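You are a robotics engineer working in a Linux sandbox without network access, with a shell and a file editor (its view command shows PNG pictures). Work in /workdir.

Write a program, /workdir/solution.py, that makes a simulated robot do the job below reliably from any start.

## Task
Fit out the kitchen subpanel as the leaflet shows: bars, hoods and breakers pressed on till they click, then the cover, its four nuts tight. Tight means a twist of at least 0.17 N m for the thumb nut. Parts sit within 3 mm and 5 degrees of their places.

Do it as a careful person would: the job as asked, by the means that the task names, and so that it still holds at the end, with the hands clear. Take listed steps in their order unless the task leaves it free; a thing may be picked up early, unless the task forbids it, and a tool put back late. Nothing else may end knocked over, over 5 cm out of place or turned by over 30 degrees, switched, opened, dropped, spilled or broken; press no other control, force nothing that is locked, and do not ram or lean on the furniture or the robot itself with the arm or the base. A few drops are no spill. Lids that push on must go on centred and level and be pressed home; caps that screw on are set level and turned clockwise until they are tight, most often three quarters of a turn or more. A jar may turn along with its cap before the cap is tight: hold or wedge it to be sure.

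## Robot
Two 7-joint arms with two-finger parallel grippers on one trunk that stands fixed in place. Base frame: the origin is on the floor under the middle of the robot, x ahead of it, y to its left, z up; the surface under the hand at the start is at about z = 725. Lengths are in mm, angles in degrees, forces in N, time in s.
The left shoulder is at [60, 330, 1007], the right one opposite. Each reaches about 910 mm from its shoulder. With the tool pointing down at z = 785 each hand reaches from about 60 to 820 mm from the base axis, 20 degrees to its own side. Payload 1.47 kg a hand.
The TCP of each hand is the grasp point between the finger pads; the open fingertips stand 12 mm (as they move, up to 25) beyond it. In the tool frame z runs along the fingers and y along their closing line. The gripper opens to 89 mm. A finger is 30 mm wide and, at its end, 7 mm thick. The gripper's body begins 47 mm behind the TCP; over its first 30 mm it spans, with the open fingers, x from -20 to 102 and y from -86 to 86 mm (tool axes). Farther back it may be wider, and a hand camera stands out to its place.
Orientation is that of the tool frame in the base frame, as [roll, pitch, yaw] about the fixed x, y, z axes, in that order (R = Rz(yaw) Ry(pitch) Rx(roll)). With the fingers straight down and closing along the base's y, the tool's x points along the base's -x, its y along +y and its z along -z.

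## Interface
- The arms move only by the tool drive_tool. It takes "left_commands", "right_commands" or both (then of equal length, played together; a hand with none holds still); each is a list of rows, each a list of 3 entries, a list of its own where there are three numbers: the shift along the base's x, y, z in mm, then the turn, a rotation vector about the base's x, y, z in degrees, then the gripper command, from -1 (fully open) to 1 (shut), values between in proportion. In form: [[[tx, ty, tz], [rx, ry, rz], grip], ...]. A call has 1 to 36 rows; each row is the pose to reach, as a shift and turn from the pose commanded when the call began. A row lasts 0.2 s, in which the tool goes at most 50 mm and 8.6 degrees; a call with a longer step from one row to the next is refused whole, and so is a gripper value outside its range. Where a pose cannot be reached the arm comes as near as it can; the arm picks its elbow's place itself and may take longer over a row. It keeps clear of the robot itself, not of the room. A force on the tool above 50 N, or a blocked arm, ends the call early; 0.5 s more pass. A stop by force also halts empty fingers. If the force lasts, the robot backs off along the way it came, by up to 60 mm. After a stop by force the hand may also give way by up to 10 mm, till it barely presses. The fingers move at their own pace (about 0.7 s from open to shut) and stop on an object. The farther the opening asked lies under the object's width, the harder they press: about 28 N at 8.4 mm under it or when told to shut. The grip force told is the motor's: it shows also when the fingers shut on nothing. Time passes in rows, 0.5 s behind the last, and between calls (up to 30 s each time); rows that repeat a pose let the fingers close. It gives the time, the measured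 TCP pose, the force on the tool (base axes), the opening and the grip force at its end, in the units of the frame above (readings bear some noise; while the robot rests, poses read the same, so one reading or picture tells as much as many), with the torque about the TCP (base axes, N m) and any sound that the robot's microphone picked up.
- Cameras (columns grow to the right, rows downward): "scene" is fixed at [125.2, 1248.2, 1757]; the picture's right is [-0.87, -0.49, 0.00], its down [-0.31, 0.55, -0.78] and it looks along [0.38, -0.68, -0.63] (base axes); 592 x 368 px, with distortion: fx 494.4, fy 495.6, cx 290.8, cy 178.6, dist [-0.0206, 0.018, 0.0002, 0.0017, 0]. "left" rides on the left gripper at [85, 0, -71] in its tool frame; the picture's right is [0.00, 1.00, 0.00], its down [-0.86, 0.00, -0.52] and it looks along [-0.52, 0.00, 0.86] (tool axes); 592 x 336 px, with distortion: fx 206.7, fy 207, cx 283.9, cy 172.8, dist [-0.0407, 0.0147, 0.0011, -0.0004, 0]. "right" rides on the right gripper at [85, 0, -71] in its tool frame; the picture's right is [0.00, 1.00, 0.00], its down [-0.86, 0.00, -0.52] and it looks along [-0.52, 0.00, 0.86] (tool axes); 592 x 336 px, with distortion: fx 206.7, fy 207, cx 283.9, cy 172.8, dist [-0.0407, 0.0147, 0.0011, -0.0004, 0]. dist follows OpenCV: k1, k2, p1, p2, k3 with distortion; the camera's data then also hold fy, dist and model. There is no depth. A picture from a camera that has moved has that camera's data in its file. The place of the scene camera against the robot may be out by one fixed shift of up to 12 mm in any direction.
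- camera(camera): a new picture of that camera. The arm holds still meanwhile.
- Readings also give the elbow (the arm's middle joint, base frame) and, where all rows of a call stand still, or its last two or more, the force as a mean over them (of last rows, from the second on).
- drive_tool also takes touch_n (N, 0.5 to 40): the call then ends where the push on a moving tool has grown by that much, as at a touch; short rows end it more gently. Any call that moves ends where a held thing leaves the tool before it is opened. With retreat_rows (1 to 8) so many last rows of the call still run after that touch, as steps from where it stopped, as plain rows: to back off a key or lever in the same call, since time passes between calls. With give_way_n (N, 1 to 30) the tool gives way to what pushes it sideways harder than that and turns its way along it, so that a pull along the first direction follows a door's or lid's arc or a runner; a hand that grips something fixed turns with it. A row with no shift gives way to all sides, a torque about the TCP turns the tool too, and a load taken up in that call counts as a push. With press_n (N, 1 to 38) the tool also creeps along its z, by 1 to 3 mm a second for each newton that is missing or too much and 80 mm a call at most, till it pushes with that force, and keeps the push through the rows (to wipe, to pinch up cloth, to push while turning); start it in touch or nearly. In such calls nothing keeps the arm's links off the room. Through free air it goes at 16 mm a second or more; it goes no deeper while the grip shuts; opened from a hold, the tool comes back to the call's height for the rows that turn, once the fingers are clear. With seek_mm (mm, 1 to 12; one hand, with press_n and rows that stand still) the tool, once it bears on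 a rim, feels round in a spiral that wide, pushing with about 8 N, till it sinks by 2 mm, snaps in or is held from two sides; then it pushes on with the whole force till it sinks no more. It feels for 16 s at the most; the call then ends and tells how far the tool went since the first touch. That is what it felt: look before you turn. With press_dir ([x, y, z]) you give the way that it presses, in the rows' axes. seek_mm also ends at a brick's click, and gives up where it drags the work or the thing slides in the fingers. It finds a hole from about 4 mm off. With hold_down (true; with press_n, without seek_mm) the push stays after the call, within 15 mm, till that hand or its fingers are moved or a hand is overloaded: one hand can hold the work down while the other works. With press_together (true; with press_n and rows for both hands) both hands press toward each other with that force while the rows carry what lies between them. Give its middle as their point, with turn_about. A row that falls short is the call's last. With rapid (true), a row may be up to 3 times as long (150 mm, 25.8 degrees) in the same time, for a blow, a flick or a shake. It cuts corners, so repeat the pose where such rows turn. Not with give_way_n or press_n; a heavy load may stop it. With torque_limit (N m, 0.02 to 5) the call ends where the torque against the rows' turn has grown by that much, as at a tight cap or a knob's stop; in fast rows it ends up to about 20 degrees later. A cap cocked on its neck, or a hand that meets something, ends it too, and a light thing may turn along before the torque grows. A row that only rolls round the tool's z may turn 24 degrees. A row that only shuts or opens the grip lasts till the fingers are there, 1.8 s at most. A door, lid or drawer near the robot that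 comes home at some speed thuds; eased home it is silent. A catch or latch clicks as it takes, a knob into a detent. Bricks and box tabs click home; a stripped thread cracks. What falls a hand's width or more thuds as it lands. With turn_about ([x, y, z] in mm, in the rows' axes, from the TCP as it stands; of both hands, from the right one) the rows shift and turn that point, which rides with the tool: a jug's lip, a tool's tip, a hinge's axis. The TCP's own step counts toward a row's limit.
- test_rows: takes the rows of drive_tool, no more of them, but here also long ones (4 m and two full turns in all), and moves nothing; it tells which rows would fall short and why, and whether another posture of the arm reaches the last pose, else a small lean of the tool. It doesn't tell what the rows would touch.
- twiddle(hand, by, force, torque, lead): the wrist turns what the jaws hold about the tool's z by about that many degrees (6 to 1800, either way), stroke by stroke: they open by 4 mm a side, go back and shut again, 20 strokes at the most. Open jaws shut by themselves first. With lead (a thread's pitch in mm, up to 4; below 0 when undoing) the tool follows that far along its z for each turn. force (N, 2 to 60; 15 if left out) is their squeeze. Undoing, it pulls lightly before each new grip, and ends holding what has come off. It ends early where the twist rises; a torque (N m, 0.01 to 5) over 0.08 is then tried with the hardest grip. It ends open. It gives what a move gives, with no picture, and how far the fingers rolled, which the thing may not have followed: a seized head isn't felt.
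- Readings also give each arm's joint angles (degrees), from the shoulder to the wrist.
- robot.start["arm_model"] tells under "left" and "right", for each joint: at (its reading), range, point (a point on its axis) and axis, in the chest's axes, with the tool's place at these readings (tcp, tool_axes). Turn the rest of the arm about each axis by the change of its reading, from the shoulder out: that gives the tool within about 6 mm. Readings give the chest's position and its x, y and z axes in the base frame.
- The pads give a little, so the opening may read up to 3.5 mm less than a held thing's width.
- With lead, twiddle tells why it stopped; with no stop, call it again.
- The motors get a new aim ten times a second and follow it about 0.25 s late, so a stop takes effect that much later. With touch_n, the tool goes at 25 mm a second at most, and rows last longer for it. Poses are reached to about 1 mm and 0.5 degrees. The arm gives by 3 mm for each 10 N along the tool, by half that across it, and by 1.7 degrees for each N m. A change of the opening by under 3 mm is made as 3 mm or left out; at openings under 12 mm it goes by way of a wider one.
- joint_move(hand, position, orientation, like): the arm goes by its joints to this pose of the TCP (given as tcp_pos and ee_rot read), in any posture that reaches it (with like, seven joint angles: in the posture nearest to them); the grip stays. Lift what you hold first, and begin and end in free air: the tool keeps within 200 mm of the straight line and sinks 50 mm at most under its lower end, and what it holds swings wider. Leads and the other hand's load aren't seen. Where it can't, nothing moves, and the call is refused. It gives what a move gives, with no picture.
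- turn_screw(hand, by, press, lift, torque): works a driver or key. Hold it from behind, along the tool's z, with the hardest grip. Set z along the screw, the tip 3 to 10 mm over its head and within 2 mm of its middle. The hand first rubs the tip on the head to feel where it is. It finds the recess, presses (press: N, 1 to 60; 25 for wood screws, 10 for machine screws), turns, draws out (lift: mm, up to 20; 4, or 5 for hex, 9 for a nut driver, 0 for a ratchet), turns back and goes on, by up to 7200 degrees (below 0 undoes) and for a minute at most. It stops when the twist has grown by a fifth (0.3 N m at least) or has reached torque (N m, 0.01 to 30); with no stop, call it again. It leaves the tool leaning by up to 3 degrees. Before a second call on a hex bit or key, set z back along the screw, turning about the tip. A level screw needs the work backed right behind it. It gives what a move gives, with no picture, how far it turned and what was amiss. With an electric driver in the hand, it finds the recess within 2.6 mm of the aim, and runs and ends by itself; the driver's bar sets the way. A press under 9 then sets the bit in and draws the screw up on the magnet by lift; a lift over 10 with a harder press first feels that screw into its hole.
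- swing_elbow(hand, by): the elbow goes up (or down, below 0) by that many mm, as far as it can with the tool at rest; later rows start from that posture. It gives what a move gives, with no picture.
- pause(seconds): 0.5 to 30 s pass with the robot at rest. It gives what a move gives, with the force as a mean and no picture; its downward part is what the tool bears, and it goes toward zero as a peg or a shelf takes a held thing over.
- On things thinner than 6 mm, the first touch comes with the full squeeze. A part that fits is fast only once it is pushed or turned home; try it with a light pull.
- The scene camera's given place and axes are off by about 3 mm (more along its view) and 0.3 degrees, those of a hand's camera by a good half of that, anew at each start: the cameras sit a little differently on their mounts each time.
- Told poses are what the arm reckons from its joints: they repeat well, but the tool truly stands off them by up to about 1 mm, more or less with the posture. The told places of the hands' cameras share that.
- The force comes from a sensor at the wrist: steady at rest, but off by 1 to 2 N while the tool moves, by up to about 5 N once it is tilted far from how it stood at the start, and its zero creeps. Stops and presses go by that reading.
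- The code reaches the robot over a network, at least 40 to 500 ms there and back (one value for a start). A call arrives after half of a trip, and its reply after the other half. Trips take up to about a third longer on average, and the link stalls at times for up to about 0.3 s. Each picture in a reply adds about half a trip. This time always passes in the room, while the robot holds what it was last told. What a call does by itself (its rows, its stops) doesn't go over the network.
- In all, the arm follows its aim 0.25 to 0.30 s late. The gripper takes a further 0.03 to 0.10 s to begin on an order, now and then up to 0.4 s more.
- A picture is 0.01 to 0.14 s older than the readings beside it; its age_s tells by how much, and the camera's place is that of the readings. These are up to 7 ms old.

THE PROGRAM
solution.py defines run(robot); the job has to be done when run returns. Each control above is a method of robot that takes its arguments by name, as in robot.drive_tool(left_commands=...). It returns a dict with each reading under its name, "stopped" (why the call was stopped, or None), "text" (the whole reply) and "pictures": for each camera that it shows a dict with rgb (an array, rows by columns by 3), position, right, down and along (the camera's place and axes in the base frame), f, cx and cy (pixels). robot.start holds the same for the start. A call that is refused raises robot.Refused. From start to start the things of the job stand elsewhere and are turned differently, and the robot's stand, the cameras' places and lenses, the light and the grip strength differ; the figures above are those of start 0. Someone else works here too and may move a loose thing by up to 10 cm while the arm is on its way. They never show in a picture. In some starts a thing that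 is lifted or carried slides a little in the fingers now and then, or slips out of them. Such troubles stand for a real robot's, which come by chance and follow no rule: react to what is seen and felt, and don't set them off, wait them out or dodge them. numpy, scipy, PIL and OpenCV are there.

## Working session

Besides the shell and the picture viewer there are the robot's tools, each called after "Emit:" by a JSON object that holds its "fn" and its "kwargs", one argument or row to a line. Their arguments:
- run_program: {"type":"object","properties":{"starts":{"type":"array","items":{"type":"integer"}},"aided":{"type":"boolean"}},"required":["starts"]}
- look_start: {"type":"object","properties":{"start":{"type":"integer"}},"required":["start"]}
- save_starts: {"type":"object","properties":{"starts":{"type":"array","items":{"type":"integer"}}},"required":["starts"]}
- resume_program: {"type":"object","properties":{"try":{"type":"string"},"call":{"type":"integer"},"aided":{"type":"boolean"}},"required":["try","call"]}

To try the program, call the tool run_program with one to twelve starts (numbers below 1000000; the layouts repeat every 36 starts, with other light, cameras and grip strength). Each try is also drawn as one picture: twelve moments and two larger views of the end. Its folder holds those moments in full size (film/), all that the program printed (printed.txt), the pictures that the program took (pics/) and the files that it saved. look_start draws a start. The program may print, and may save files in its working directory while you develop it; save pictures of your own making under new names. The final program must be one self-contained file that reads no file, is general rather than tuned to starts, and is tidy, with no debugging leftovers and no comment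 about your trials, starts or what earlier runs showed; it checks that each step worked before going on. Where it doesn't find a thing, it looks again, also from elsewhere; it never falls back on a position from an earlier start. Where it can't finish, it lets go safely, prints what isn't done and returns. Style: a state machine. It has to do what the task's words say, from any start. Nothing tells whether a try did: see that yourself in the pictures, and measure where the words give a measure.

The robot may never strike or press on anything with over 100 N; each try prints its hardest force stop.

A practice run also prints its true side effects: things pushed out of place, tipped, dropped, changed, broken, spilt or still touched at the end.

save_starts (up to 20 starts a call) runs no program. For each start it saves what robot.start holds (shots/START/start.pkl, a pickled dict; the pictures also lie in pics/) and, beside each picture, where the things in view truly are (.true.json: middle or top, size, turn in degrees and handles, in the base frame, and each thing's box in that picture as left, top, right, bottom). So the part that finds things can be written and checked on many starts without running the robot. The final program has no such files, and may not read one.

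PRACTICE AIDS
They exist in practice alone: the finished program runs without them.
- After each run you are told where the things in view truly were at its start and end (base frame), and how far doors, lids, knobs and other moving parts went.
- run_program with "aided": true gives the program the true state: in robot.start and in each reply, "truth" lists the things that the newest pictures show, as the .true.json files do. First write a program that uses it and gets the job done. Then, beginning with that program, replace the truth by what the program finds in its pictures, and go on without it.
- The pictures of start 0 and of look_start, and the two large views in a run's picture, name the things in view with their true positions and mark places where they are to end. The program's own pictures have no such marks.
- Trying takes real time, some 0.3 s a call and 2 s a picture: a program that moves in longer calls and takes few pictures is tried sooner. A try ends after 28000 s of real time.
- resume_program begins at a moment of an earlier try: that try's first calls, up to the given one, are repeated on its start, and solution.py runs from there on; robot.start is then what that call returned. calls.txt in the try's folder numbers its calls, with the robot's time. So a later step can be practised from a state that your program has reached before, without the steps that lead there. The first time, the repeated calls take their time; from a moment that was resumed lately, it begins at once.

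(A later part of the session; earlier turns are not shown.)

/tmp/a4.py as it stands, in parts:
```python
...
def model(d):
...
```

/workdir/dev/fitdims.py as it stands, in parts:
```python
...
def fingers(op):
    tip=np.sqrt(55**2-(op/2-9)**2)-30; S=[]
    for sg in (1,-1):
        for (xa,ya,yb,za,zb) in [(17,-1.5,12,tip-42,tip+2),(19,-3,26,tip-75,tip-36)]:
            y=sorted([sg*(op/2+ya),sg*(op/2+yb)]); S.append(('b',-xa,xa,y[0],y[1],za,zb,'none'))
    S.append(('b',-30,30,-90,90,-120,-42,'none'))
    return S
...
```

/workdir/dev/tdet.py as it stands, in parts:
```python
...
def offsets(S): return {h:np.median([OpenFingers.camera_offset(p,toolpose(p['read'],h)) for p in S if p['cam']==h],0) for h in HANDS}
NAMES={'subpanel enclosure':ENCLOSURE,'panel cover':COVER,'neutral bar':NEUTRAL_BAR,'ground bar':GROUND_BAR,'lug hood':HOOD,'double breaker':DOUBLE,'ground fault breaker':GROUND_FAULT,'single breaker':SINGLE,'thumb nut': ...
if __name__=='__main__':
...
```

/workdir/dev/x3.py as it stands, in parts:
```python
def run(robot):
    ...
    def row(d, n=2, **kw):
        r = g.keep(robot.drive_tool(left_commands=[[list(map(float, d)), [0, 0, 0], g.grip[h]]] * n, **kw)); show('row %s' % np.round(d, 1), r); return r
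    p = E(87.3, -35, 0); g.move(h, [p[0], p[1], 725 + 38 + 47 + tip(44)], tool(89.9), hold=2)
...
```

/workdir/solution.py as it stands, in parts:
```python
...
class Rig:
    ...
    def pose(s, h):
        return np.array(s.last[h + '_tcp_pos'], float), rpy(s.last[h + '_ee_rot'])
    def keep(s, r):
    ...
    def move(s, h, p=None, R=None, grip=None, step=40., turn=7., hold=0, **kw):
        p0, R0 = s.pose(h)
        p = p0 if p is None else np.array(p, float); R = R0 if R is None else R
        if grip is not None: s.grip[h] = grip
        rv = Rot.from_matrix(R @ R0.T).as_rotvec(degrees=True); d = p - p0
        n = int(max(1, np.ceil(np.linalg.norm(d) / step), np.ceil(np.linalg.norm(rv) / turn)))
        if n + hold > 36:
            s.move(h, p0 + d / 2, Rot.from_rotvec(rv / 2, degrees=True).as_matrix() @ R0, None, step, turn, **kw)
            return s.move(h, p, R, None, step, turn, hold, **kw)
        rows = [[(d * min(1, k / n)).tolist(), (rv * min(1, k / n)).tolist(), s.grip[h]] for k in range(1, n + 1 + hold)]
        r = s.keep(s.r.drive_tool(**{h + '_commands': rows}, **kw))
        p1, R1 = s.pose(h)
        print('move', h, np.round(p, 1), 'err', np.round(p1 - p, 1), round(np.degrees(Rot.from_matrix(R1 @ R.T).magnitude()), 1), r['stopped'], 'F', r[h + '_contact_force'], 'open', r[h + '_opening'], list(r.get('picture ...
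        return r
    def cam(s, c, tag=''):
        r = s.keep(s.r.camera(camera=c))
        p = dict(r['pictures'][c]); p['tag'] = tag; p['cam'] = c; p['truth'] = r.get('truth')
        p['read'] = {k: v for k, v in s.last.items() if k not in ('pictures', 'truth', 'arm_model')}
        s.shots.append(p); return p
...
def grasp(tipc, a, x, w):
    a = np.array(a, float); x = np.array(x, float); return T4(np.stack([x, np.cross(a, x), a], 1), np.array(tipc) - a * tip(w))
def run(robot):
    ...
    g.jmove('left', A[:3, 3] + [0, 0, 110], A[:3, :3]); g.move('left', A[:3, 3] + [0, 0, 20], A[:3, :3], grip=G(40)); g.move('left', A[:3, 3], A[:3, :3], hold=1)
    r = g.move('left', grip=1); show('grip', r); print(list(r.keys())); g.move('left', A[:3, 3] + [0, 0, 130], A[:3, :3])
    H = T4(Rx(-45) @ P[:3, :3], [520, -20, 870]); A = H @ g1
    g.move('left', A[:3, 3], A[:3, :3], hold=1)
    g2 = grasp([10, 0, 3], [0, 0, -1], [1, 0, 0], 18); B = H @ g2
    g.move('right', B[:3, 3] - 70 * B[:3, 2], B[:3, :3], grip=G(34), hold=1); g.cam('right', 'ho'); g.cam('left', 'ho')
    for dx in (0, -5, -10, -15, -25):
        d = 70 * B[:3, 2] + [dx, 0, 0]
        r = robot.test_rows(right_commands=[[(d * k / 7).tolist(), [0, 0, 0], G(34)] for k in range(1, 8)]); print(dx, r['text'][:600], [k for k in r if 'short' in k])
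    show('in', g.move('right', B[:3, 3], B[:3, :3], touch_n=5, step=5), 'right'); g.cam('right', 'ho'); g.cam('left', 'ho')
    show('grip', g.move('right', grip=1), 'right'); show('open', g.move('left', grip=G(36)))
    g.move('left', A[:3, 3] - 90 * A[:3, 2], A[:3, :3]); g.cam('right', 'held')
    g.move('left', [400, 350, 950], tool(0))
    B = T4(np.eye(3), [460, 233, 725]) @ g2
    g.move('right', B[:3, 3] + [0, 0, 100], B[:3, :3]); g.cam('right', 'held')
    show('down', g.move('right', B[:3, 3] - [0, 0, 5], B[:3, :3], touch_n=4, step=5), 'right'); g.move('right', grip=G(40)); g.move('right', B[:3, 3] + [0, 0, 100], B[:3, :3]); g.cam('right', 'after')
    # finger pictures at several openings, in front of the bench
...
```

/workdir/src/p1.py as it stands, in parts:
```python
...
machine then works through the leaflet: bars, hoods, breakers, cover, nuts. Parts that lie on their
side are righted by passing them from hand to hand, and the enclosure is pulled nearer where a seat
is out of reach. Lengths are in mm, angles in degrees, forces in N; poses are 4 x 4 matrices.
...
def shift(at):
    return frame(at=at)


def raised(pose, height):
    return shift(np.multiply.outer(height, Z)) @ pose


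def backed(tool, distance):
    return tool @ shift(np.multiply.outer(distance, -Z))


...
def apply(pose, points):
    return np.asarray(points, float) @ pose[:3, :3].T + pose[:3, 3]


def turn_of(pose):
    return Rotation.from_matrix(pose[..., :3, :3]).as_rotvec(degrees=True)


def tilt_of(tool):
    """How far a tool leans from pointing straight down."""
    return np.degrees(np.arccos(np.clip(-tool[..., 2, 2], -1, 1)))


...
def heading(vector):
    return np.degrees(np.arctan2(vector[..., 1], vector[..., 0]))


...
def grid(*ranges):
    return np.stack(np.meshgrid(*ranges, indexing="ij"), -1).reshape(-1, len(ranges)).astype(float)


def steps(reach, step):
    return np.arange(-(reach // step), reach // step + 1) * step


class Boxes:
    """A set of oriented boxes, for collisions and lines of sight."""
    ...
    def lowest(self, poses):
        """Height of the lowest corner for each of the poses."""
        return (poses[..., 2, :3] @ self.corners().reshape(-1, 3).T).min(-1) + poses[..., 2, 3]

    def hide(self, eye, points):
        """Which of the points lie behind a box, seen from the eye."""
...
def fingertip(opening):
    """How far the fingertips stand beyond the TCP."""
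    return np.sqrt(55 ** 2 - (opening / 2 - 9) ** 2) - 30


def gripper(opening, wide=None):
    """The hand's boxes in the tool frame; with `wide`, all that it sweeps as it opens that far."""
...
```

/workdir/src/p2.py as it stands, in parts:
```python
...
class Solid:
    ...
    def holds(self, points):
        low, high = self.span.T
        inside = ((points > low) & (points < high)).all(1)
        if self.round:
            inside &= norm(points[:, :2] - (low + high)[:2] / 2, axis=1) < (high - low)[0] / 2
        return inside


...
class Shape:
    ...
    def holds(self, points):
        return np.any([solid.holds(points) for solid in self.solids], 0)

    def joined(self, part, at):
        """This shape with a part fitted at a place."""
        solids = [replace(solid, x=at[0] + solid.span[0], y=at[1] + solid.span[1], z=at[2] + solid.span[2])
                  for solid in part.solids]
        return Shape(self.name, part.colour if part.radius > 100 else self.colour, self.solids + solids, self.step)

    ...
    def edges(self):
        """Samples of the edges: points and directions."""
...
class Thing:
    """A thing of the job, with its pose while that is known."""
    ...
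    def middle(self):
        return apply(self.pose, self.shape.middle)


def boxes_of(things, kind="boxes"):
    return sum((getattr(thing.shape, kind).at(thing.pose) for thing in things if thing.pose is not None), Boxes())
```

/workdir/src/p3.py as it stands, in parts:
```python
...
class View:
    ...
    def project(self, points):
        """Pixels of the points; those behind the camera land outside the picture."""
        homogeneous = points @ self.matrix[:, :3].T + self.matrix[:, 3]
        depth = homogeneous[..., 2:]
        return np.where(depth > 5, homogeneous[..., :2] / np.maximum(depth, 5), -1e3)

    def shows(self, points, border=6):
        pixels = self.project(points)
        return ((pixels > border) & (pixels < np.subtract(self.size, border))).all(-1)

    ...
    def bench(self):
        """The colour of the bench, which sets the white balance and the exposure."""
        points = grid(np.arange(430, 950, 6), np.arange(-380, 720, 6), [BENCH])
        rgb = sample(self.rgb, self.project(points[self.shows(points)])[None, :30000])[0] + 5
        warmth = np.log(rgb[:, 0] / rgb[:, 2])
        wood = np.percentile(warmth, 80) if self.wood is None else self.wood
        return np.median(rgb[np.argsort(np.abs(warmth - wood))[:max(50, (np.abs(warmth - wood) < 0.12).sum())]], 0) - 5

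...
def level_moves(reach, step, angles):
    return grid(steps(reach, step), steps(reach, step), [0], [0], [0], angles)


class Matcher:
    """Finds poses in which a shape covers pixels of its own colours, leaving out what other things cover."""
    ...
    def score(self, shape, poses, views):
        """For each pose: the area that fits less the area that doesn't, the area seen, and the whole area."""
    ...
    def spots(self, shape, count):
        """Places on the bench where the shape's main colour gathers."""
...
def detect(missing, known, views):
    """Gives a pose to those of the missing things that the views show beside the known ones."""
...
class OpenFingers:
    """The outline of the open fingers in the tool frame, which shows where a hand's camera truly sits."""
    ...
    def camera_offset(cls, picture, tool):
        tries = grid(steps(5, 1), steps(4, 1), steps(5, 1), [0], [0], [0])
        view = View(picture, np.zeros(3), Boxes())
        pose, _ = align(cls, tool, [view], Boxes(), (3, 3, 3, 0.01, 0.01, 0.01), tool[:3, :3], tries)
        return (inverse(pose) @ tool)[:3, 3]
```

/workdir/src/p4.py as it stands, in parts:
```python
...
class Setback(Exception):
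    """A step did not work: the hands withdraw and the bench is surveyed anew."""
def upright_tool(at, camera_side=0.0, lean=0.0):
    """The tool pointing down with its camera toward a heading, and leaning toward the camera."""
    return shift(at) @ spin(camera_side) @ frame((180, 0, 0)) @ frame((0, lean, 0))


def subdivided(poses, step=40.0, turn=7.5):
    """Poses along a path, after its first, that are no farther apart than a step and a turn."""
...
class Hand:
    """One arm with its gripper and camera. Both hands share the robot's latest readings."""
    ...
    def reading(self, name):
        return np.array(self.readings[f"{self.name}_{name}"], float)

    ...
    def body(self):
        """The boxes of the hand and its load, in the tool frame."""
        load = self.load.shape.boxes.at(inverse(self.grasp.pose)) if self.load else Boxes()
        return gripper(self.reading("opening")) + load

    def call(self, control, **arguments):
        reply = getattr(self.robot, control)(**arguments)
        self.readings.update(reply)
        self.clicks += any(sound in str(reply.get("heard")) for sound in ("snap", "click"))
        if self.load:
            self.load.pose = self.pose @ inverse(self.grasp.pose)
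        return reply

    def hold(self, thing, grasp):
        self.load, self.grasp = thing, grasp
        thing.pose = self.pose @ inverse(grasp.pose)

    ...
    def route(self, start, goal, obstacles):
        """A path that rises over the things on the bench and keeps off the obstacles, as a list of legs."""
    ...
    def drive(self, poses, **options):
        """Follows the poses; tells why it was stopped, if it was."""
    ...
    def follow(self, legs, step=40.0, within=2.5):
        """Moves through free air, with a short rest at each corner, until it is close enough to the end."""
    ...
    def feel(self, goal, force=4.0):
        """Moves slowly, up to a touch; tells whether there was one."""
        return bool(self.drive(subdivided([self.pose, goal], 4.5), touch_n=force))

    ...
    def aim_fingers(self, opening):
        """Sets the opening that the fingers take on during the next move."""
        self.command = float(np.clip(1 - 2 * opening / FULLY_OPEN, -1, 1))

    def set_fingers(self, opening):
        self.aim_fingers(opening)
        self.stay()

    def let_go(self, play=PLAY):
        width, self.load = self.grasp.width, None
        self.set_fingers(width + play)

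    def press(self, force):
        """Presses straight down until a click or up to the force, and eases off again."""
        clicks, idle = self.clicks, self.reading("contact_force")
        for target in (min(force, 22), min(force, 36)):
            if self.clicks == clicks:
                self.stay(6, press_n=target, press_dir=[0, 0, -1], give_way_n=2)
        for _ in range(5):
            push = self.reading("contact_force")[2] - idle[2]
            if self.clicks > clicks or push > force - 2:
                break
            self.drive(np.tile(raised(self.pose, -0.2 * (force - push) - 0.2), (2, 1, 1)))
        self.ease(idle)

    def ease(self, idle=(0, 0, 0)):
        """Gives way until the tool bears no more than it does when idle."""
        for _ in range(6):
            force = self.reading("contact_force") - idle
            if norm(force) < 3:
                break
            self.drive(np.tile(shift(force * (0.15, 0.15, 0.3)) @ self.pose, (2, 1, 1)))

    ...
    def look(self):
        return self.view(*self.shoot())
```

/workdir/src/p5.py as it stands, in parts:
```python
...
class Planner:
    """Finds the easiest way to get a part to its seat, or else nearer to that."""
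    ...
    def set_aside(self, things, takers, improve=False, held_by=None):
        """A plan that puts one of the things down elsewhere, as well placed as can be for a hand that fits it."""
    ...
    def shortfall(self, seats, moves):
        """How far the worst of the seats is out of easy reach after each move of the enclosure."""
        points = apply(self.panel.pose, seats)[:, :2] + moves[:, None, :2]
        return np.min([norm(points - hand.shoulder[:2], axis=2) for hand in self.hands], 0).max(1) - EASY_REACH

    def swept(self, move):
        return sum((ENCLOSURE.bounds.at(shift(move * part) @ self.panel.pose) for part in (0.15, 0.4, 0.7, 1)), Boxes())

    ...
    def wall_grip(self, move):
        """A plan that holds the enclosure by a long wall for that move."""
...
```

```bash
cd /workdir; cat > src/p6.py <<'E'
# ---------------------------------------------------------------- the job

VIEWPOINTS = [
    {"right": [(415, -330), (665, -330), (665, -80), (415, -80)],
     "left": [(415, 660), (665, 660), (665, 420), (665, 170), (415, 170), (415, 420)]},
    {"right": [(540, -420), (740, -200), (540, -200), (540, 40)], "left": [(540, 540), (740, 300), (540, 300)]},
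]
HELD = (4, 0.3, 4, 0.3, 4, 0.3)
SLIDES = grid(steps(9, 1.5), [0], steps(9, 1.5), [0], steps(12, 3), [0])
SEATED = 3.5
TWIST = 0.28
MOST_SETBACKS = 6
MOST_PLANS = 25


class Job:
    """The state machine: each state is a method that does its step and returns the next state."""

    def __init__(self, robot):
        self.refusal = robot.Refused
        readings = dict(robot.start)
        self.hands = [Hand(robot, name, readings) for name in HANDS]
        self.hands[0].other, self.hands[1].other = reversed(self.hands)
        self.panel, self.leaflet = Thing(ENCLOSURE), Thing(LEAFLET)
        self.loose = [Thing(shape) for step in STEPS for shape, _ in step]
        self.steps = [list(step) for step in STEPS]
        self.area = self.plan = None
        self.lane, self.failures, self.blocked = Boxes(), [], []
        self.setbacks = self.plans = 0
        self.outdated = False

    def run(self):
        state = self.survey
        while state:
            state = self.step(state)

    def step(self, state):
        try:
            return state()
        except (Setback, self.refusal) as trouble:
            print(f"Setback in {state.__name__}: {trouble}")
            self.setbacks += 1
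            if state in (self.give_up, self.finish):
                return None
            return self.recover if self.setbacks <= MOST_SETBACKS else self.give_up

    @property
    def things(self):
        return [self.panel, self.leaflet, *self.loose]

    @property
    def holder(self):
        return next((hand for hand in self.hands if hand.load), None)

    def taken(self, spots, radius):
        return (norm(spots[:, None, :2] - np.reshape(self.blocked, (-1, 2)), axis=2) < radius + 60).any(1)

    # ---- moving and looking

    def travel(self, hand, goal):
        obstacles = boxes_of([self.leaflet]) + hand.other.body.at(hand.other.pose)
        hand.follow(hand.route(hand.pose, goal, obstacles), 25 if hand.load else 40)
        if hand.load and not hand.holds(hand.grasp.width):
            raise Setback(f"the {hand.load.shape.name} slipped out")

    def park(self, hand):
        if norm(hand.pose[:3, 3] - hand.home[:3, 3]) > 10:
            self.travel(hand, hand.home)

    def hover(self, hand, tool):
        """Brings the hand over a pose, clear of everything on the bench."""
        self.park(hand.other)
        self.travel(hand, raised(tool, max(CARRY_HEIGHT - hand.body.lowest(tool), 0)))

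    def descend(self, hand, tool, within=0.6):
        """Lines the hand up over a pose and lowers it; gives the height left where something was in the way."""
        hand.move(raised(tool, hand.pose[2, 3] - tool[2, 3]), within=within)
        touched = hand.feel(tool)
        return hand.pose[2, 3] - tool[2, 3] if touched else 0.0

    def rise(self, hand):
        height = CARRY_HEIGHT - hand.body.lowest(hand.pose)
        if height > 1:
            hand.move(raised(hand.pose, height), within=10)

    def relocate(self, thing, view):
        """Refines the pose of a thing on the bench; tells whether the view shows it about where it was."""
        others = [other for other in self.things if other is not thing]
        tries = level_moves(5, 1, steps(2, 1) * np.degrees(1.5 / thing.shape.radius))
        pose, met = align(thing.shape, thing.pose, [view], boxes_of(others, "cores"), LYING, tries=tries)
        gain, seen, _ = Matcher([view], boxes_of(others)).score(thing.shape, pose[None], [view])[:, 0]
        if met < 0.3 or gain < 0:
            return False
        thing.pose = pose
        return True

    def check_grasp(self, hand, view):
        """Measures how the load sits in the fingers."""
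        part, tool = hand.load, hand.pose
        pose, met = align(part.shape, part.pose, [view], Boxes(), HELD, tool[:3, :3], SLIDES)
        if met < 0.25:
            raise Setback(f"the {part.shape.name} doesn't sit in the fingers as it should")
        hand.hold(part, replace(hand.grasp, pose=inverse(pose) @ tool))

    def check_panel(self, view):
        if not self.relocate(self.panel, view):
            raise Setback("the enclosure is not where it was")

    # ---- states

    def survey(self):
        """Looks over the bench with both hands, and again from elsewhere while anything is missing."""
        views, self.outdated = [], False
        for viewpoints in VIEWPOINTS:
            for hand in self.hands[::-1]:
                self.park(hand.other)
                hand.aim_fingers(FULLY_OPEN)
                shots = []
                for x, y in viewpoints[hand.name]:
                    self.travel(hand, upright_tool((x, y, 945), 0, 31))
                    shots.append(hand.shoot())
                if hand.wood is None:
                    hand.offset = np.median([OpenFingers.camera_offset(picture, tool) for picture, tool, _ in shots], 0)
                    hand.wood = np.median([np.log(rgb[0] / rgb[2]) for rgb in (hand.view(*shot).bench + 5 for shot in shots)])
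                views += [hand.view(*shot) for shot in shots]
            for thing in self.things:
                thing.pose = None
            detect(self.things, [], views)
            missing = [thing.shape.name for thing in self.things if thing.pose is None]
            if not missing:
                break
        if self.panel.pose is None or self.leaflet.pose is None:
            raise Setback("not found: " + ", ".join(missing))
        if self.area is None:
            corners = boxes_of([self.panel, *self.loose]).corners().reshape(-1, 3)[:, :2]
            self.area = np.array([corners.min(0), corners.max(0)])
        self.blocked = []
        return self.choose

    def choose(self):
        """Plans the next move: a part toward its seat, or the enclosure into reach."""
        if not self.steps:
            return self.finish
        if self.outdated:
            return self.survey
        self.plans += 1
        if self.plans > MOST_PLANS:
            return self.give_up
        planner, step, stay = Planner(self), self.steps[0], np.zeros((1, 3))
        later = [seat for step in self.steps for _, seat in step]
        seats = later if step[0][0] is COVER else [seat for _, seat in step]
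        self.lane = planner.swept(planner.pull(later, later)[0])
        self.plan = None
        if planner.shortfall(seats, stay)[0] > 8:
            move, in_the_way = planner.pull(seats, later)
            self.lane += planner.swept(move)
            if move.any():
                self.plan = planner.set_aside(in_the_way, self.hands) or planner.wall_grip(move)
        for shape, seat in step:
            self.plan = self.plan or planner.fit(shape, seat)
        if not self.plan:
            raise Setback(f"no way to go on with the {step[0][0].name}")
        return self.pick

    def pick(self):
        plan = self.plan
        hand, thing, width = plan.hand, plan.thing, plan.grasp.width
        thing.pose = plan.pose
        if plan.seat:
            plan.goal = inverse(self.panel.pose) @ plan.goal
        if plan.seat and thing.shape is COVER:
            hand.aim_fingers(width + PLAY)
            self.hover(hand, self.panel.pose @ plan.goal @ plan.grasp.pose)
            self.check_panel(hand.look())
        hand.aim_fingers(width + PLAY)
        self.hover(hand, thing.pose @ plan.grasp.pose)
        if not self.relocate(thing, hand.look()):
            raise Setback(f"the {thing.shape.name} is not where it was")
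        if norm(thing.middle - apply(plan.pose, thing.shape.middle)) > 4:
            return self.choose
        tool = thing.pose @ plan.grasp.pose
        self.failures.append((hand, tool))
        if self.descend(hand, tool, 1.0) > 3:
            raise Setback(f"something is in the way at the {thing.shape.name}")
        hand.set_fingers(0)
        if not hand.holds(width):
            hand.set_fingers(width + PLAY)
            raise Setback(f"the fingers missed the {thing.shape.name}")
        self.failures.pop()
        hand.hold(thing, replace(plan.grasp, pose=inverse(thing.pose) @ hand.pose))
        if thing is self.panel:
            return self.pull
        return self.put_down if not plan.seat else self.insert if plan.site is None else self.hand_over

    def pull(self):
        hand = self.holder
        goal = shift((self.plan.goal - self.plan.pose)[:3, 3]) @ hand.pose
        hand.drive(subdivided([hand.pose, goal], 4.5), touch_n=30)
        hand.ease()
        hand.let_go()
        self.rise(hand)
        self.check_panel(hand.look())
        return self.choose

    def hand_over(self):
        plan, giver = self.plan, self.holder
        taker, part, width = giver.other, giver.load, plan.second.width
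        self.travel(giver, plan.site @ giver.grasp.pose)
        self.check_grasp(giver, giver.look())
        taker.aim_fingers(width + PLAY)
        self.travel(taker, backed(part.pose @ plan.second.pose, 130))
        taker.move(backed(part.pose @ plan.second.pose, 60))
        try:
            tries = grid(steps(3, 1), steps(3, 1), steps(3, 1), [0], [0], [0])
            pose, met = align(part.shape, part.pose, [taker.look()], Boxes(), (2, 2, 2, 0.5, 1.5, 0.5), giver.pose[:3, :3], tries)
            if met < 0.25:
                raise Setback(f"the {part.shape.name} is not seen in the other hand")
            tool = pose @ plan.second.pose
            taker.move(backed(tool, 45), within=1.0)
            if taker.feel(tool):
                raise Setback("the hands touched")
            taker.set_fingers(0)
            if not taker.holds(width):
                raise Setback(f"the fingers missed the {part.shape.name}")
        except Setback:
            taker.set_fingers(width + PLAY)
            taker.move(backed(taker.pose, 70), within=10)
            raise
        giver.let_go()
        taker.hold(part, plan.second)
        giver.move(backed(giver.pose, 110), within=10)
        return self.insert

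    def put_down(self):
        hand = self.holder
        part, goal = hand.load, self.plan.goal
        self.hover(hand, goal @ hand.grasp.pose)
        if not self.outdated:
            self.check_grasp(hand, hand.look())
        if self.descend(hand, raised(goal @ hand.grasp.pose, -8), 1.5) > 16:
            self.blocked.append(part.middle[:2])
            raise Setback(f"something lies where the {part.shape.name} was to go")
        hand.ease()
        hand.let_go()
        part.pose = shift((part.pose - goal)[:3, 3] * (X + Y)) @ goal
        self.rise(hand)
        return self.choose

    def insert(self):
        """Lowers the held part into its seat, feeling round for it where it catches."""
        hand, goal = self.holder, self.plan.goal
        part = hand.load
        heights = np.arange(4, 90, 2)
        near = part.shape.boxes.gap(raised(goal, heights), self.panel.shape.boxes, 4) < 3.5
        entry = heights[near].max(initial=4) + 4
        crowded = gripper(hand.grasp.width).gap(goal @ hand.grasp.pose, self.panel.shape.boxes)[0] < 0.5
        end = DROP * crowded

        def tool(height):
            return raised(self.panel.pose @ goal @ hand.grasp.pose, height)

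        def height():
            return (inverse(self.panel.pose) @ part.pose)[2, 3] - goal[2, 3]

        def sight():
            view = hand.look()
            self.check_grasp(hand, view)
            if part.shape is not COVER:
                self.check_panel(view)

        self.hover(hand, tool(0))
        sight()
        if self.descend(hand, tool(entry), 1.5):
            raise Setback(f"something is in the way of the {part.shape.name}")
        for _ in range(3):
            sight()
            idle = hand.reading("contact_force")
            self.descend(hand, tool(end or -2.5), 0.3)
            if height() > end + SEATED and not crowded:
                hand.stay(6, press_n=10, press_dir=[0, 0, -1], seek_mm=4)
            if height() < end + SEATED:
                hand.ease(idle)
                return self.screw if part.shape is NUT else self.lay if part.shape is COVER else self.push if crowded else self.press
            hand.move(raised(hand.pose, entry - height()), within=5)
        raise Setback(f"the {part.shape.name} doesn't go into its seat")

    def press(self):
        hand = self.holder
        if hand.clicks == self.clicks:
            hand.press(36)
        return self.push if hand.clicks == self.clicks else self.leave

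    def push(self):
        """Presses the part home with the fingertips."""
        hand = self.holder
        part, (top, opening) = hand.load, hand.load.shape.push
        seat = self.panel.pose @ self.plan.goal
        side = 180 * (hand.grasp.pose[0, 0] < 0)
        tool = seat @ upright_tool((0, 0, top + fingertip(opening)), side)
        hand.let_go(10)
        hand.move(raised(hand.pose, 25), within=5)
        hand.aim_fingers(opening)
        hand.move(raised(tool, 25), within=1.0)
        hand.feel(raised(tool, -3))
        hand.press(47)
        if hand.clicks == self.clicks:
            raise Setback(f"the {part.shape.name} doesn't click")
        return self.leave

    def lay(self):
        return self.leave

    def screw(self):
        hand = self.holder
        stud = apply(self.panel.pose, self.plan.seat)
        hand.let_go()
        tool = upright_tool(np.append(hand.load_xy if False else stud[:2], hand.pose[2, 3]), heading(hand.pose[:3, 0]))
        hand.move(tool, within=0.5)
        for _ in range(3):
            reply = hand.call("twiddle", hand=hand.name, by=1800, lead=1.0, torque=TWIST)
            if reply["stopped"]:
                break
        hand.aim_fingers(hand.reading("opening"))
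        return self.leave

    def leave(self):
        plan = self.plan
        hand = plan.hand if plan.site is None else plan.hand.other
        if hand.load:
            hand.let_go()
        self.rise(hand)
        self.loose.remove(plan.thing)
        self.panel.shape = self.panel.shape.joined(plan.thing.shape, plan.seat)
        self.steps[0].remove((plan.thing.shape, plan.seat))
        self.steps = [step for step in self.steps if step]
        self.setbacks = self.plans = 0
        return self.choose

    def recover(self):
        """Withdraws the hands and puts down what they hold, so that the bench can be surveyed again."""
        self.outdated = True
        for hand in self.hands:
            if hand.load and (hand.load is self.panel or not hand.holds(hand.grasp.width)):
                hand.let_go()
            self.rise(hand)
        hand = self.holder
        if not hand:
            return self.survey
        self.park(hand.other)
        self.plan = Planner(self).set_aside([hand.load], self.hands, held_by=hand)
        if not self.plan:
            raise Setback(f"no place to put the {hand.load.shape.name} down")
        return self.put_down

    def give_up(self):
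        print("Not done:", ", ".join(shape.name for step in self.steps for shape, _ in step))
        hand = self.holder
        if hand:
            hand.feel(raised(hand.pose, BENCH - 3 - hand.body.lowest(hand.pose)))
            hand.let_go()
        return self.finish

    def finish(self):
        for hand in self.hands:
            self.park(hand)
        if not self.steps:
            print("The subpanel is fitted out.")
        return None


def run(robot):
    Job(robot).run()
E
python3 - <<'E'
s=open('/workdir/src/p6.py').read()
s=s.replace("np.append(hand.load_xy if False else stud[:2], hand.pose[2, 3])","np.append(stud[:2], hand.pose[2, 3])")
s=s.replace("        self.hover(hand, tool(0))\n        sight()\n","        self.hover(hand, tool(0))\n        self.clicks = hand.clicks\n        sight()\n")
s=s.replace("self.setbacks = self.plans = 0\n        self.outdated","self.setbacks = self.plans = self.clicks = 0\n        self.outdated")
open('/workdir/src/p6.py','w').write(s)
E
cat > dev/tail.py <<'E'


# ================= development only
import pickle, sys, os, time, traceback
np.set_printoptions(precision=1, suppress=True, linewidth=200)
LOG = None
def log(*a):
    print(*a, file=LOG or sys.stdout, flush=True)
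class Proxy:
    def __init__(s, robot, n=0): s._r, s.n, s.start, s.Refused, s.last = robot, n, robot.start, robot.Refused, robot.start
    def __getattr__(s, name):
        def f(**kw):
            s.n += 1
            try: r = getattr(s._r, name)(**kw)
            except s.Refused as e: log(s.n, 'REFUSED', name, e); raise
            if name == 'test_rows':
                if 'every row' not in r['text']: log(s.n, 'test', r['text'][:260].replace('\n', ' | '))
                return r
            s.last = r
            if name == 'camera': return r
            h = kw.get('hand') or ('left' if 'left_commands' in kw else 'right'); rows = kw.get(h + '_commands', [])
            opt = {k: v for k, v in kw.items() if not k.endswith('commands') and k not in ('hand', 'press_dir')}
            extra = [l for l in r['text'].split('\n') if not l.startswith(('left', 'right', 'chest', 't:'))]
            log(f"{s.n} t{r['t']:.0f} {h[0]} {name[:5]}{len(rows)}", opt or '', np.array(r[h + '_tcp_pos']), 'F', np.array(r[h + '_contact_force']), 'T', r[h + '_ft_torque'], 'o', r[h + '_opening'], 'q', [int(q) for q in r[h + '_joint angles']], ' | '.join(extra))
            return r
        return f
def _named(): return {k: v for k, v in globals().items() if isinstance(v, (type, Shape)) and (isinstance(v, Shape) or v.__module__ == Job.__module__)}
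def dump(obj, path):
    ids = {id(v): k for k, v in _named().items()}
    class P(pickle.Pickler):
        def persistent_id(s, o): return 'ROBOT' if isinstance(o, Proxy) else 'REF' if isinstance(o, type) and o.__name__ == 'Refused' else ids.get(id(o))
    with open(path, 'wb') as f: P(f).dump(obj)
def load(path, robot=None):
    class U(pickle.Unpickler):
        def persistent_load(s, k): return robot if k == 'ROBOT' else getattr(robot, 'Refused', KeyError) if k == 'REF' else globals()[k]
    return U(open(path, 'rb')).load()
_align = align; STATE = {'n': 0, 'quiet': False, 'job': None}
TRUE = {'enclosure': 'subpanel enclosure', 'cover': 'panel cover', 'hood': 'lug hood', 'nut': 'thumb nut'}
def overlay(view, model, pose, blockers, Zm=2):
    im = cv2.resize((255 * (np.clip(view.rgb, 0, 255)[..., ::-1] / 255) ** .7).astype(np.uint8), None, fx=Zm, fy=Zm, interpolation=cv2.INTER_CUBIC)
    P = apply(pose, model.edges[0]); P = P[view.shows(P)]
    if len(P): P = P[~(blockers + view.hands + model.cores.at(pose)).hide(view.eye, P)]
    for q in view.project(P): cv2.circle(im, tuple(np.round((q * Zm + (Zm - 1) / 2) * 16).astype(int)), 10, (0, 255, 0), -1, cv2.LINE_AA, 4)
    return im
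def align(model, pose, views, blockers, spread, axes=np.eye(3), tries=None):
    new, met = _align(model, pose, views, blockers, spread, axes, tries)
    job = STATE['job']
    if job and tries is not None and isinstance(model, Shape):
        robot = job.hands[0].robot; STATE['n'] += 1; c = apply(new, model.middle)
        th = [t for t in robot.last.get('truth') or [] if t['name'] == TRUE.get(model.name, model.name)]
        e = min([c - t['centre'] for t in th], key=norm) if th else ''
        name = f"a{robot.n:04d}_{model.name.split()[0]}"
        log('   align', name, f'met {met:.2f}', 'moved', (c - apply(pose, model.middle)) @ axes, turn_of(new @ inverse(pose)) @ axes, 'err', e, f'yaw {heading(new[:3, 0]):.2f}')
        cv2.imwrite(name + '.jpg', overlay(views[0], model, new, blockers))
    return new, met
_shoot = Hand.shoot
def shoot(self):
    r = _shoot(self)
    if STATE['job']: dump(dict(shot=r, hand=self.name, offset=self.offset, wood=self.wood, truth=self.robot.last.get('truth'), things=[(t.shape.name, t.pose) for t in STATE['job'].things], steps=STATE['job'].steps), f's{self.robot.n:04d}.pkl')
    return r
Hand.shoot = shoot
def describe(p):
    d = lambda T: f"{T[:3, 3]} tilt {tilt_of(T):.0f}"
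    s = f"PLAN {p.thing.shape.name} {p.hand.name} cost {p.cost:.1f} w{p.grasp.width:.0f} at {d(p.pose @ p.grasp.pose)} up {p.pose[2, :3]} -> "
    if p.site is not None: s += f"HO {p.site[:3, 3]} g2 {p.second.pose[:3, 3]} "
    return s + f"{p.seat} {d(p.goal @ (p.second or p.grasp).pose)} up {p.goal[2, :3]}"
def run(robot):
    global LOG
    LOG = open('log.txt', 'w'); robot = Proxy(robot)
    if RESUME:
        robot.n = int(RESUME.split('j')[-1][:4]); job, name = load(RESUME, robot); state = getattr(job, name)
        job.hands[0].readings.update({k: v for k, v in robot.start.items()})
    else:
        job = Job(robot); state = job.survey
    STATE['job'] = job; t0 = time.time()
    import io, contextlib
    while state:
        if state.__name__ in STOP(job): break
        for k in ('pictures', 'truth', 'arm_model'): job.hands[0].readings.pop(k, None)
        job.panel.shape.__dict__.pop('skin', None) if job.panel.shape is not ENCLOSURE and False else None
        dump((job, state.__name__), f'j{robot.n:04d}_{state.__name__}.pkl')
        log(f'== {robot.n} {state.__name__} real {time.time() - t0:.0f} cpu {time.process_time():.0f}')
        out = io.StringIO()
        try:
            with contextlib.redirect_stdout(out): nxt = job.step(state)
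        except Exception:
            log(traceback.format_exc()); print(traceback.format_exc()[-700:]); break
        if out.getvalue(): log('!!', out.getvalue().strip()); print(robot.n, out.getvalue().strip()[:150])
        if state == job.choose and nxt == job.pick: log(describe(job.plan))
        if state == job.survey: log([(t.shape.name[:8], None if t.pose is None else t.middle.round().tolist()) for t in job.things], [h.offset for h in job.hands])
        state = nxt
    print('left:', sum(map(len, job.steps)), 't', robot.last.get('t'), 'real', round(time.time() - t0))
E
cat > dev/build.py <<'E'
import sys
src=''.join(open(f'/workdir/src/p{k}.py').read() for k in range(1,7))
a=dict(x.split('=',1) for x in sys.argv[1:])
if 'final' not in a:
    src+=open('/workdir/dev/tail.py').read()+f"RESUME = {a.get('resume')!r}\nSTOP = lambda job: {a.get('stop','()')}\n"
open(a.get('out','/workdir/solution.py'),'w').write(src)
E
cat > dev/sim.py <<'E'
"""Offline dry run of the planner on detected layouts: moves are taken as done."""
import sys,pickle,time
exec(''.join(open(f'/workdir/src/p{k}.py').read() for k in range(1,7))+open('/workdir/dev/tail.py').read())
class R:
    Refused=KeyError
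    start={'chest position':[0,0,1007.],'left_tcp_pos':[400,580,940],'right_tcp_pos':[400,-500,940],'left_ee_rot':[180,0,0],'right_ee_rot':[180,0,0],'left_opening':50,'right_opening':50}
    def test_rows(s,**k): return {}
def layout(s,job):
    for t,(n,P) in zip(job.things,pickle.load(open(f'/tmp/det{s}.pkl','rb'))): t.pose=P
V='-v' in sys.argv
if __name__=='__main__':
  for s in [int(a) for a in sys.argv[1:] if a.isdigit()]:
    job=Job(R()); layout(s,job); t0=time.time(); out=[]
    c=boxes_of([job.panel,*job.loose]).corners().reshape(-1,3)[:,:2]; job.area=np.array([c.min(0),c.max(0)])
    while job.steps:
        try: st=job.choose()
        except Setback as e: out.append(f'FAIL {e}'); break
        if st!=job.pick: out.append('GIVEUP'); break
        p=job.plan
        if V: print(describe(p))
        n=p.thing.shape.name; n=''.join(w[0] for w in n.split()).upper()
        if p.seat:
            out.append(f"{n}{'' if p.site is None else '>'}{p.hand.name[0]}{p.cost:.0f}")
            job.loose.remove(p.thing); job.panel.shape=job.panel.shape.joined(p.thing.shape,p.seat); job.steps[0].remove((p.thing.shape,p.seat)); job.steps=[x for x in job.steps if x]; job.plans=0
        else:
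            out.append(f"[{n.lower()}{p.hand.name[0]}{p.cost:.0f}{(p.goal-p.pose)[:2,3].round() if p.thing is job.panel else ''}]"); p.thing.pose=p.goal
    print(s,f'{time.time()-t0:.0f}s',' '.join(out),flush=True)
E
export OMP_NUM_THREADS=1 OPENBLAS_NUM_THREADS=1; time python3 dev/sim.py 0 -v
```

```text
PLAN neutral bar right cost 11.0 w22 at [475.4  52.7 754.6] tilt 0 up [-0.  1. -0.] -> HO [520.  102.6 862.6] g2 [-10.   0.  32.] (-55, 53, 34) [735.  247.2 789.5] tilt 0 up [-0. -0.  1.]
PLAN ground bar left cost 6.1 w18 at [504.1 285.2 757.5] tilt 0 up [-0.  0.  1.] -> (65, 53, 34) [722.3 117.8 789.3] tilt 0 up [-0. -0.  1.]
PLAN hood left cost 4.1 w23 at [490.7 490.4 752.9] tilt 0 up [ 0. -0.  1.] -> (-116, -11, 35.5) [676.3 304.2 787.2] tilt 0 up [-0.  0.  1.]
PLAN hood left cost 5.7 w23 at [576.  -44.9 752.1] tilt 0 up [0. 0. 1.] -> (-116, -59, 35.5) [627.9 301.9 787.3] tilt 0 up [0. 0. 1.]
PLAN double breaker right cost 7.3 w76 at [450.  -78.1 758.4] tilt 15 up [ 1. -0.  0.] -> HO [509.8  92.4 843.4] g2 [-5.   0.  71.4] (-52.3, -35, 16) [646.8 248.1 811.2] tilt 0 up [-0. -0.  1.]
PLAN ground fault breaker right cost 10.9 w76 at [ 598.8 -103.5  749.3] tilt 15 up [ 1. -0.  0.] -> HO [ 530.2 -237.7  843.4] g2 [ 5.   0.  71.4] (-14.200000000000003, -35, 16) [642.1 200.2 811.1] tilt 0 up [-0. -0.  1.]
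PLAN ground fault breaker right cost 10.2 w76 at [ 848.8 -112.4  751.3] tilt 45 up [ 1. -0. -0.] -> None [515.9 -51.7 767.7] tilt 45 up [0. 0. 1.]
PLAN ground fault breaker left cost 4.4 w44 at [515.9 -66.4 796.4] tilt 0 up [0. 0. 1.] -> (62.0, -35, 16) [635.1 129.4 811. ] tilt 0 up [-0. -0.  1.]
PLAN single breaker right cost 10.6 w76 at [ 719.2 -297.5  754.2] tilt 15 up [ 1. -0.  0.] -> HO [ 530.2 -237.7  843.4] g2 [ 5.   0.  71.4] (11.199999999999989, -35, 16) [639.6 175.  811.1] tilt 0 up [-0. -0.  1.]
PLAN single breaker right cost 18.2 w76 at [ 582.2 -309.   747.2] tilt 0 up [ 1. -0.  0.] -> HO [ 531.8 -240.5  846.3] g2 [-0.   0.  75.4] (36.599999999999994, -35, 16) [637.6 154.6 815.1] tilt 0 up [-0. -0.  1.]
PLAN single breaker right cost 11.0 w76 at [ 506.4 -227.3  747. ] tilt 0 up [1. 0. 0.] -> HO [ 531.8 -240.5  846.3] g2 [ 5.   0.  71.4] (87.39999999999998, -35, 16) [632.1  99.1 811. ] tilt 0 up [-0. -0.  1.]
PLAN single breaker right cost 11.8 w76 at [ 722.5 -123.9  748.9] tilt 15 up [1. 0. 0.] -> HO [520.  -26.6 849.6] g2 [ 5.   0.  71.4] (112.79999999999998, -35, 16) [629.7  73.8 811. ] tilt 0 up [-0. -0.  1.]
PLAN nut left cost 3.9 w24 at [512.1 206.1 752.9] tilt 0 up [-0. -0.  1.] -> None [476.2 143.4 753.9] tilt 0 up [0. 0. 1.]
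PLAN enclosure left cost 0.9 w3 at [572.8 197.8 795.3] tilt 0 up [-0. -0.  1.] -> None [522.8 217.8 795.3] tilt 0 up [-0. -0.  1.]
PLAN cover left cost 2.7 w14 at [672.2 596.6 755.2] tilt 0 up [0. 0. 1.] -> (0, 0, 65) [640.4 206.2 818.5] tilt 0 up [-0. -0.  1.]
PLAN nut left cost 7.4 w24 at [471.1 370.8 753.6] tilt 0 up [-0.  0.  1.] -> (-143, -88, 67) [552.4 358.6 819.9] tilt 0 up [ 0. -0.  1.]
PLAN nut left cost 9.1 w24 at [451.3 241.5 753.2] tilt 0 up [ 0. -0.  1.] -> (143, 88, 67) [699.6  56.7 819.1] tilt 0 up [-0.  0.  1.]
PLAN nut left cost 8.1 w24 at [482.2 139.9 756.9] tilt 0 up [0. 0. 1.] -> (143, -88, 67) [524.5  73.9 822.6] tilt 0 up [-0.  0.  1.]
PLAN nut right cost 4.4 w24 at [695.8 -25.7 755. ] tilt 15 up [ 0. -0.  1.] -> None [537.6 -22.8 756.2] tilt 15 up [0. 0. 1.]
PLAN nut left cost 7.2 w24 at [542.2 -20.1 753.9] tilt 0 up [0. 0. 1.] -> (-143, 88, 67) [727.6 341.4 819.4] tilt 0 up [ 0. -0.  1.]
0 7s NB>r11 GBl6 Hl4 Hl6 DB>r7 GFB>r11 [gfbr10] GFBl4 SB>r11 SB>r18 SB>r11 SB>r12 [nl4] [el1[-50.  20.]] Cl3 Nl7 Nl9 Nl8 [nr4] Nl7
real	0m7.281s
user	0m6.876s
sys	0m0.159s
```

```bash
cd /workdir; export OMP_NUM_THREADS=1 OPENBLAS_NUM_THREADS=1; (python3 dev/sim.py 1 2 3 4 5 6 > /tmp/a.txt 2>&1 & python3 dev/sim.py 7 8 9 10 11 > /tmp/b.txt 2>&1; wait); cat /tmp/a.txt /tmp/b.txt; python3 dev/build.py 'stop=("choose",) if len(job.loose)<15 else ()'
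```

```text
1 10s NB>r10 [gbl10] [gbl38] [gbl38] [gbl38] [gbl38] [gbl38] [gbl38] [gbl38] [gbl38] [gbl38] [gbl38] [gbl38] [gbl38] [gbl38] [gbl38] [gbl38] [gbl38] [gbl38] [gbl38] [gbl38] [gbl38] [gbl38] [gbl38] [gbl38] [gbl38] GIVEUP
2 19s [nl4] [nl4] [nl4] [nl4] [nl4] [nl4] [nl4] [nl4] [nl4] [nl4] [nl4] [nl4] [nl4] [nl4] [nl4] [nl4] [nl4] [nl4] [nl4] [nl4] [nl4] [nl4] [nl4] [nl4] [nl4] GIVEUP
3 8s NB>r12 [gbl35] [gbl35] [gbl35] [gbl35] [gbl35] [gbl35] [gbl35] [gbl35] [gbl35] [gbl35] [gbl35] [gbl35] [gbl35] [gbl35] [gbl35] [gbl35] [gbl35] [gbl35] [gbl35] [gbl35] [gbl35] [gbl35] [gbl35] [gbl35] [gbl35] GIVEUP
4 6s [gbl6] [el1[-50.  20.]] [nbl48] NBl5 [gbl18] [gbr36] [gbr35] [gbr35] [gbr35] [gbr35] [gbr35] [gbr35] [gbr35] [gbr35] [gbr35] [gbr35] [gbr35] [gbr35] [gbr35] [gbr35] [gbr35] [gbr35] [gbr35] [gbr35] [gbr35] [gbr35] [gbr35] [gbr35] [gbr35] GIVEUP
5 7s NB>r11 [gbl7] [gbl35] [gbl35] [gbl35] [gbl35] [gbl35] [gbl35] [gbl35] [gbl35] [gbl35] [gbl35] [gbl35] [gbl35] [gbl35] [gbl35] [gbl35] [gbl35] [gbl35] [gbl35] [gbl35] [gbl35] [gbl35] [gbl35] [gbl35] [gbl35] GIVEUP
6 8s [el1[-20.  20.]] NB>r11 [gbl7] [gbl35] [gbl35] [gbl35] [gbl35] [gbl35] [gbl35] [gbl35] [gbl35] [gbl35] [gbl35] [gbl35] [gbl35] [gbl35] [gbl35] [gbl35] [gbl35] [gbl35] [gbl35] [gbl35] [gbl35] [gbl35] [gbl35] [gbl35] [gbl35] GIVEUP
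7 7s NB>r10 GB>r14 Hl4 Hl5 DB>r7 GFB>r11 [gfbl7] GFB>r8 SB>r11 SB>r18 SB>r11 SBl20 [el1[-20.  10.]] Cl3 Nl7 Nl9 Nl8 Nl8
8 6s [el1[-20.  10.]] NB>r12 [gbl9] [gbr36] [gbr35] [gbr35] [gbr35] [gbr35] [gbr35] [gbr35] [gbr35] [gbr35] [gbr35] [gbr35] [gbr35] [gbr35] [gbr35] [gbr35] [gbr35] [gbr35] [gbr35] [gbr35] [gbr35] [gbr35] [gbr35] [gbr35] [gbr35] GIVEUP
9 5s [gbl7] [nbr24] [el1[-80. -10.]] NB>r11 GBl5 Hl4 Hl6 DB>r11 GFB>r10 GFB>r11 SB>r11 SB>r18 SB>r11 SB>r13 [nr4] [nl5] [er1[-20. -50.]] Cl3 Nl7 Nr10 Nl8 Nl9
10 8s NB>r10 [gbl7] [gbl35] [gbl35] [gbl35] [gbl35] [gbl35] [gbl35] [gbl35] [gbl35] [gbl35] [gbl35] [gbl35] [gbl35] [gbl35] [gbl35] [gbl35] [gbl35] [gbl35] [gbl35] [gbl35] [gbl35] [gbl35] [gbl35] [gbl35] [gbl35] GIVEUP
11 25s NBl7 [hl4] [hl2] [hl2] [hl2] [hl2] [hl2] [hl2] [hl2] [hl2] [hl2] [hl2] [hl2] [hl2] [hl2] [hl2] [hl2] [hl2] [hl2] [hl2] [hl2] [hl2] [hl2] [hl2] [hl2] [hl2] GIVEUP
```

Emit:
{"fn": "run_program", "kwargs": {
  "starts": [0],
  "aided": true
}}

```text
start 0: the program ran to its end; ended at 9 s after 8 calls; force stops 0; side effects: none; picture: runs/012_start0/film.png
truly, at the start (base frame, mm): subpanel enclosure middle [675.0, 187.0, 764.0], turned -96.0 degrees; panel cover middle [687.0, 593.0, 739.0], turned 83.0 degrees; neutral bar middle [486.0, 90.0, 734.0], turned -106.0 degrees; ground bar middle [504.0, 284.0, 736.0], turned -89.0 degrees; lug hood middle [490.0, 489.0, 734.0], turned -96.0 degrees; lug hood middle [580.0, -51.0, 734.0], turned -47.0 degrees; double breaker middle [464.0, -88.0, 750.0], turned -1.0 degrees; ground fault breaker middle [599.0, -120.0, 737.0], turned -56.0 degrees; single breaker middle [583.0, -315.0, 737.0], turned -45.0 degrees; single breaker middle [506.0, -208.0, 737.0], turned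 123.0 degrees; ground fault breaker middle [856.0, -110.0, 737.0], turned -131.0 degrees; single breaker middle [744.0, -118.0, 737.0], turned 51.0 degrees; single breaker middle [706.0, -306.0, 737.0], turned -112.0 degrees; thumb nut middle [471.0, 369.0, 733.0], turned 62.0 degrees; thumb nut middle [519.0, 203.0, 733.0], turned -52.0 degrees; thumb nut middle [451.0, 240.0, 733.0], turned 57.0 degrees
truly, at the end (base frame, mm): subpanel enclosure middle [675.0, 187.0, 764.0], turned -96.0 degrees; panel cover middle [687.0, 593.0, 739.0], turned 83.0 degrees; neutral bar middle [486.0, 90.0, 734.0], turned -106.0 degrees; ground bar middle [504.0, 284.0, 736.0], turned -89.0 degrees; lug hood middle [490.0, 489.0, 734.0], turned -96.0 degrees; lug hood middle [580.0, -51.0, 734.0], turned -47.0 degrees; double breaker middle [464.0, -88.0, 750.0], turned -1.0 degrees; ground fault breaker middle [599.0, -120.0, 737.0], turned -56.0 degrees; single breaker middle [583.0, -315.0, 737.0], turned -45.0 degrees; single breaker middle [506.0, -208.0, 737.0], turned 123.0 degrees; ground fault breaker middle [856.0, -110.0, 737.0], turned -131.0 degrees; single breaker middle [744.0, -118.0, 737.0], turned 51.0 degrees; single breaker middle [706.0, -306.0, 737.0], turned -112.0 degrees; thumb nut middle [471.0, 369.0, 733.0], turned 62.0 degrees; thumb nut middle [519.0, 203.0, 733.0], turned -52.0 degrees; thumb nut middle [451.0, 240.0, 733.0], turned 57.0 degrees
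1 Setback in survey: the left hand fell short: None
2 Setback in survey: the left hand fell short: None
3 Setback in survey: the left hand fell short: None
4 Setback in survey: the left hand fell short: None
5 Setback in survey: the left hand fell short: None
6 Setback in survey: the left hand fell short: None
7 Setback in survey: the left hand fell short: None
7 Not done: neutral bar, ground bar, hood, hood, double breaker, ground fault breaker, ground fault breaker, single breaker, single breaker, single brea
8 Setback in finish: the left hand fell short: None
left: 16 t 8.6 real 8
```

```bash
cd /workdir; head -8 runs/012_start0/log.txt | cut -c1-500
```

```text
== 0 survey real 0 cpu 0
1 t3 l drive26  [ 395.9  374.  1030.2] F [-0.2  0.   0.4] T [0.0, -0.02, 0.0] o 88.8 q [131, -109, -24, 120, -69, 155, -175] 
!! Setback in survey: the left hand fell short: None
[('enclosur', None), ('leaflet', None), ('neutral ', None), ('ground b', None), ('hood', None), ('hood', None), ('double b', None), ('ground f', None), ('ground f', None), ('single b', None), ('single b', None), ('single b', None), ('single b', None), ('cover', None), ('nut', None), ('nut', None), ('nut', None), ('nut', None)] [array([0., 0., 0.]), array([0., 0., 0.])]
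== 1 recover real 2 cpu 0
== 1 survey real 2 cpu 0
2 t4 l drive16  [ 395.8  373.9 1030.6] F [0.  0.  0.2] T [-0.01, 0.0, 0.0] o 88.8 q [131, -109, -24, 120, -69, 155, -175] 
!! Setback in survey: the left hand fell short: None
```

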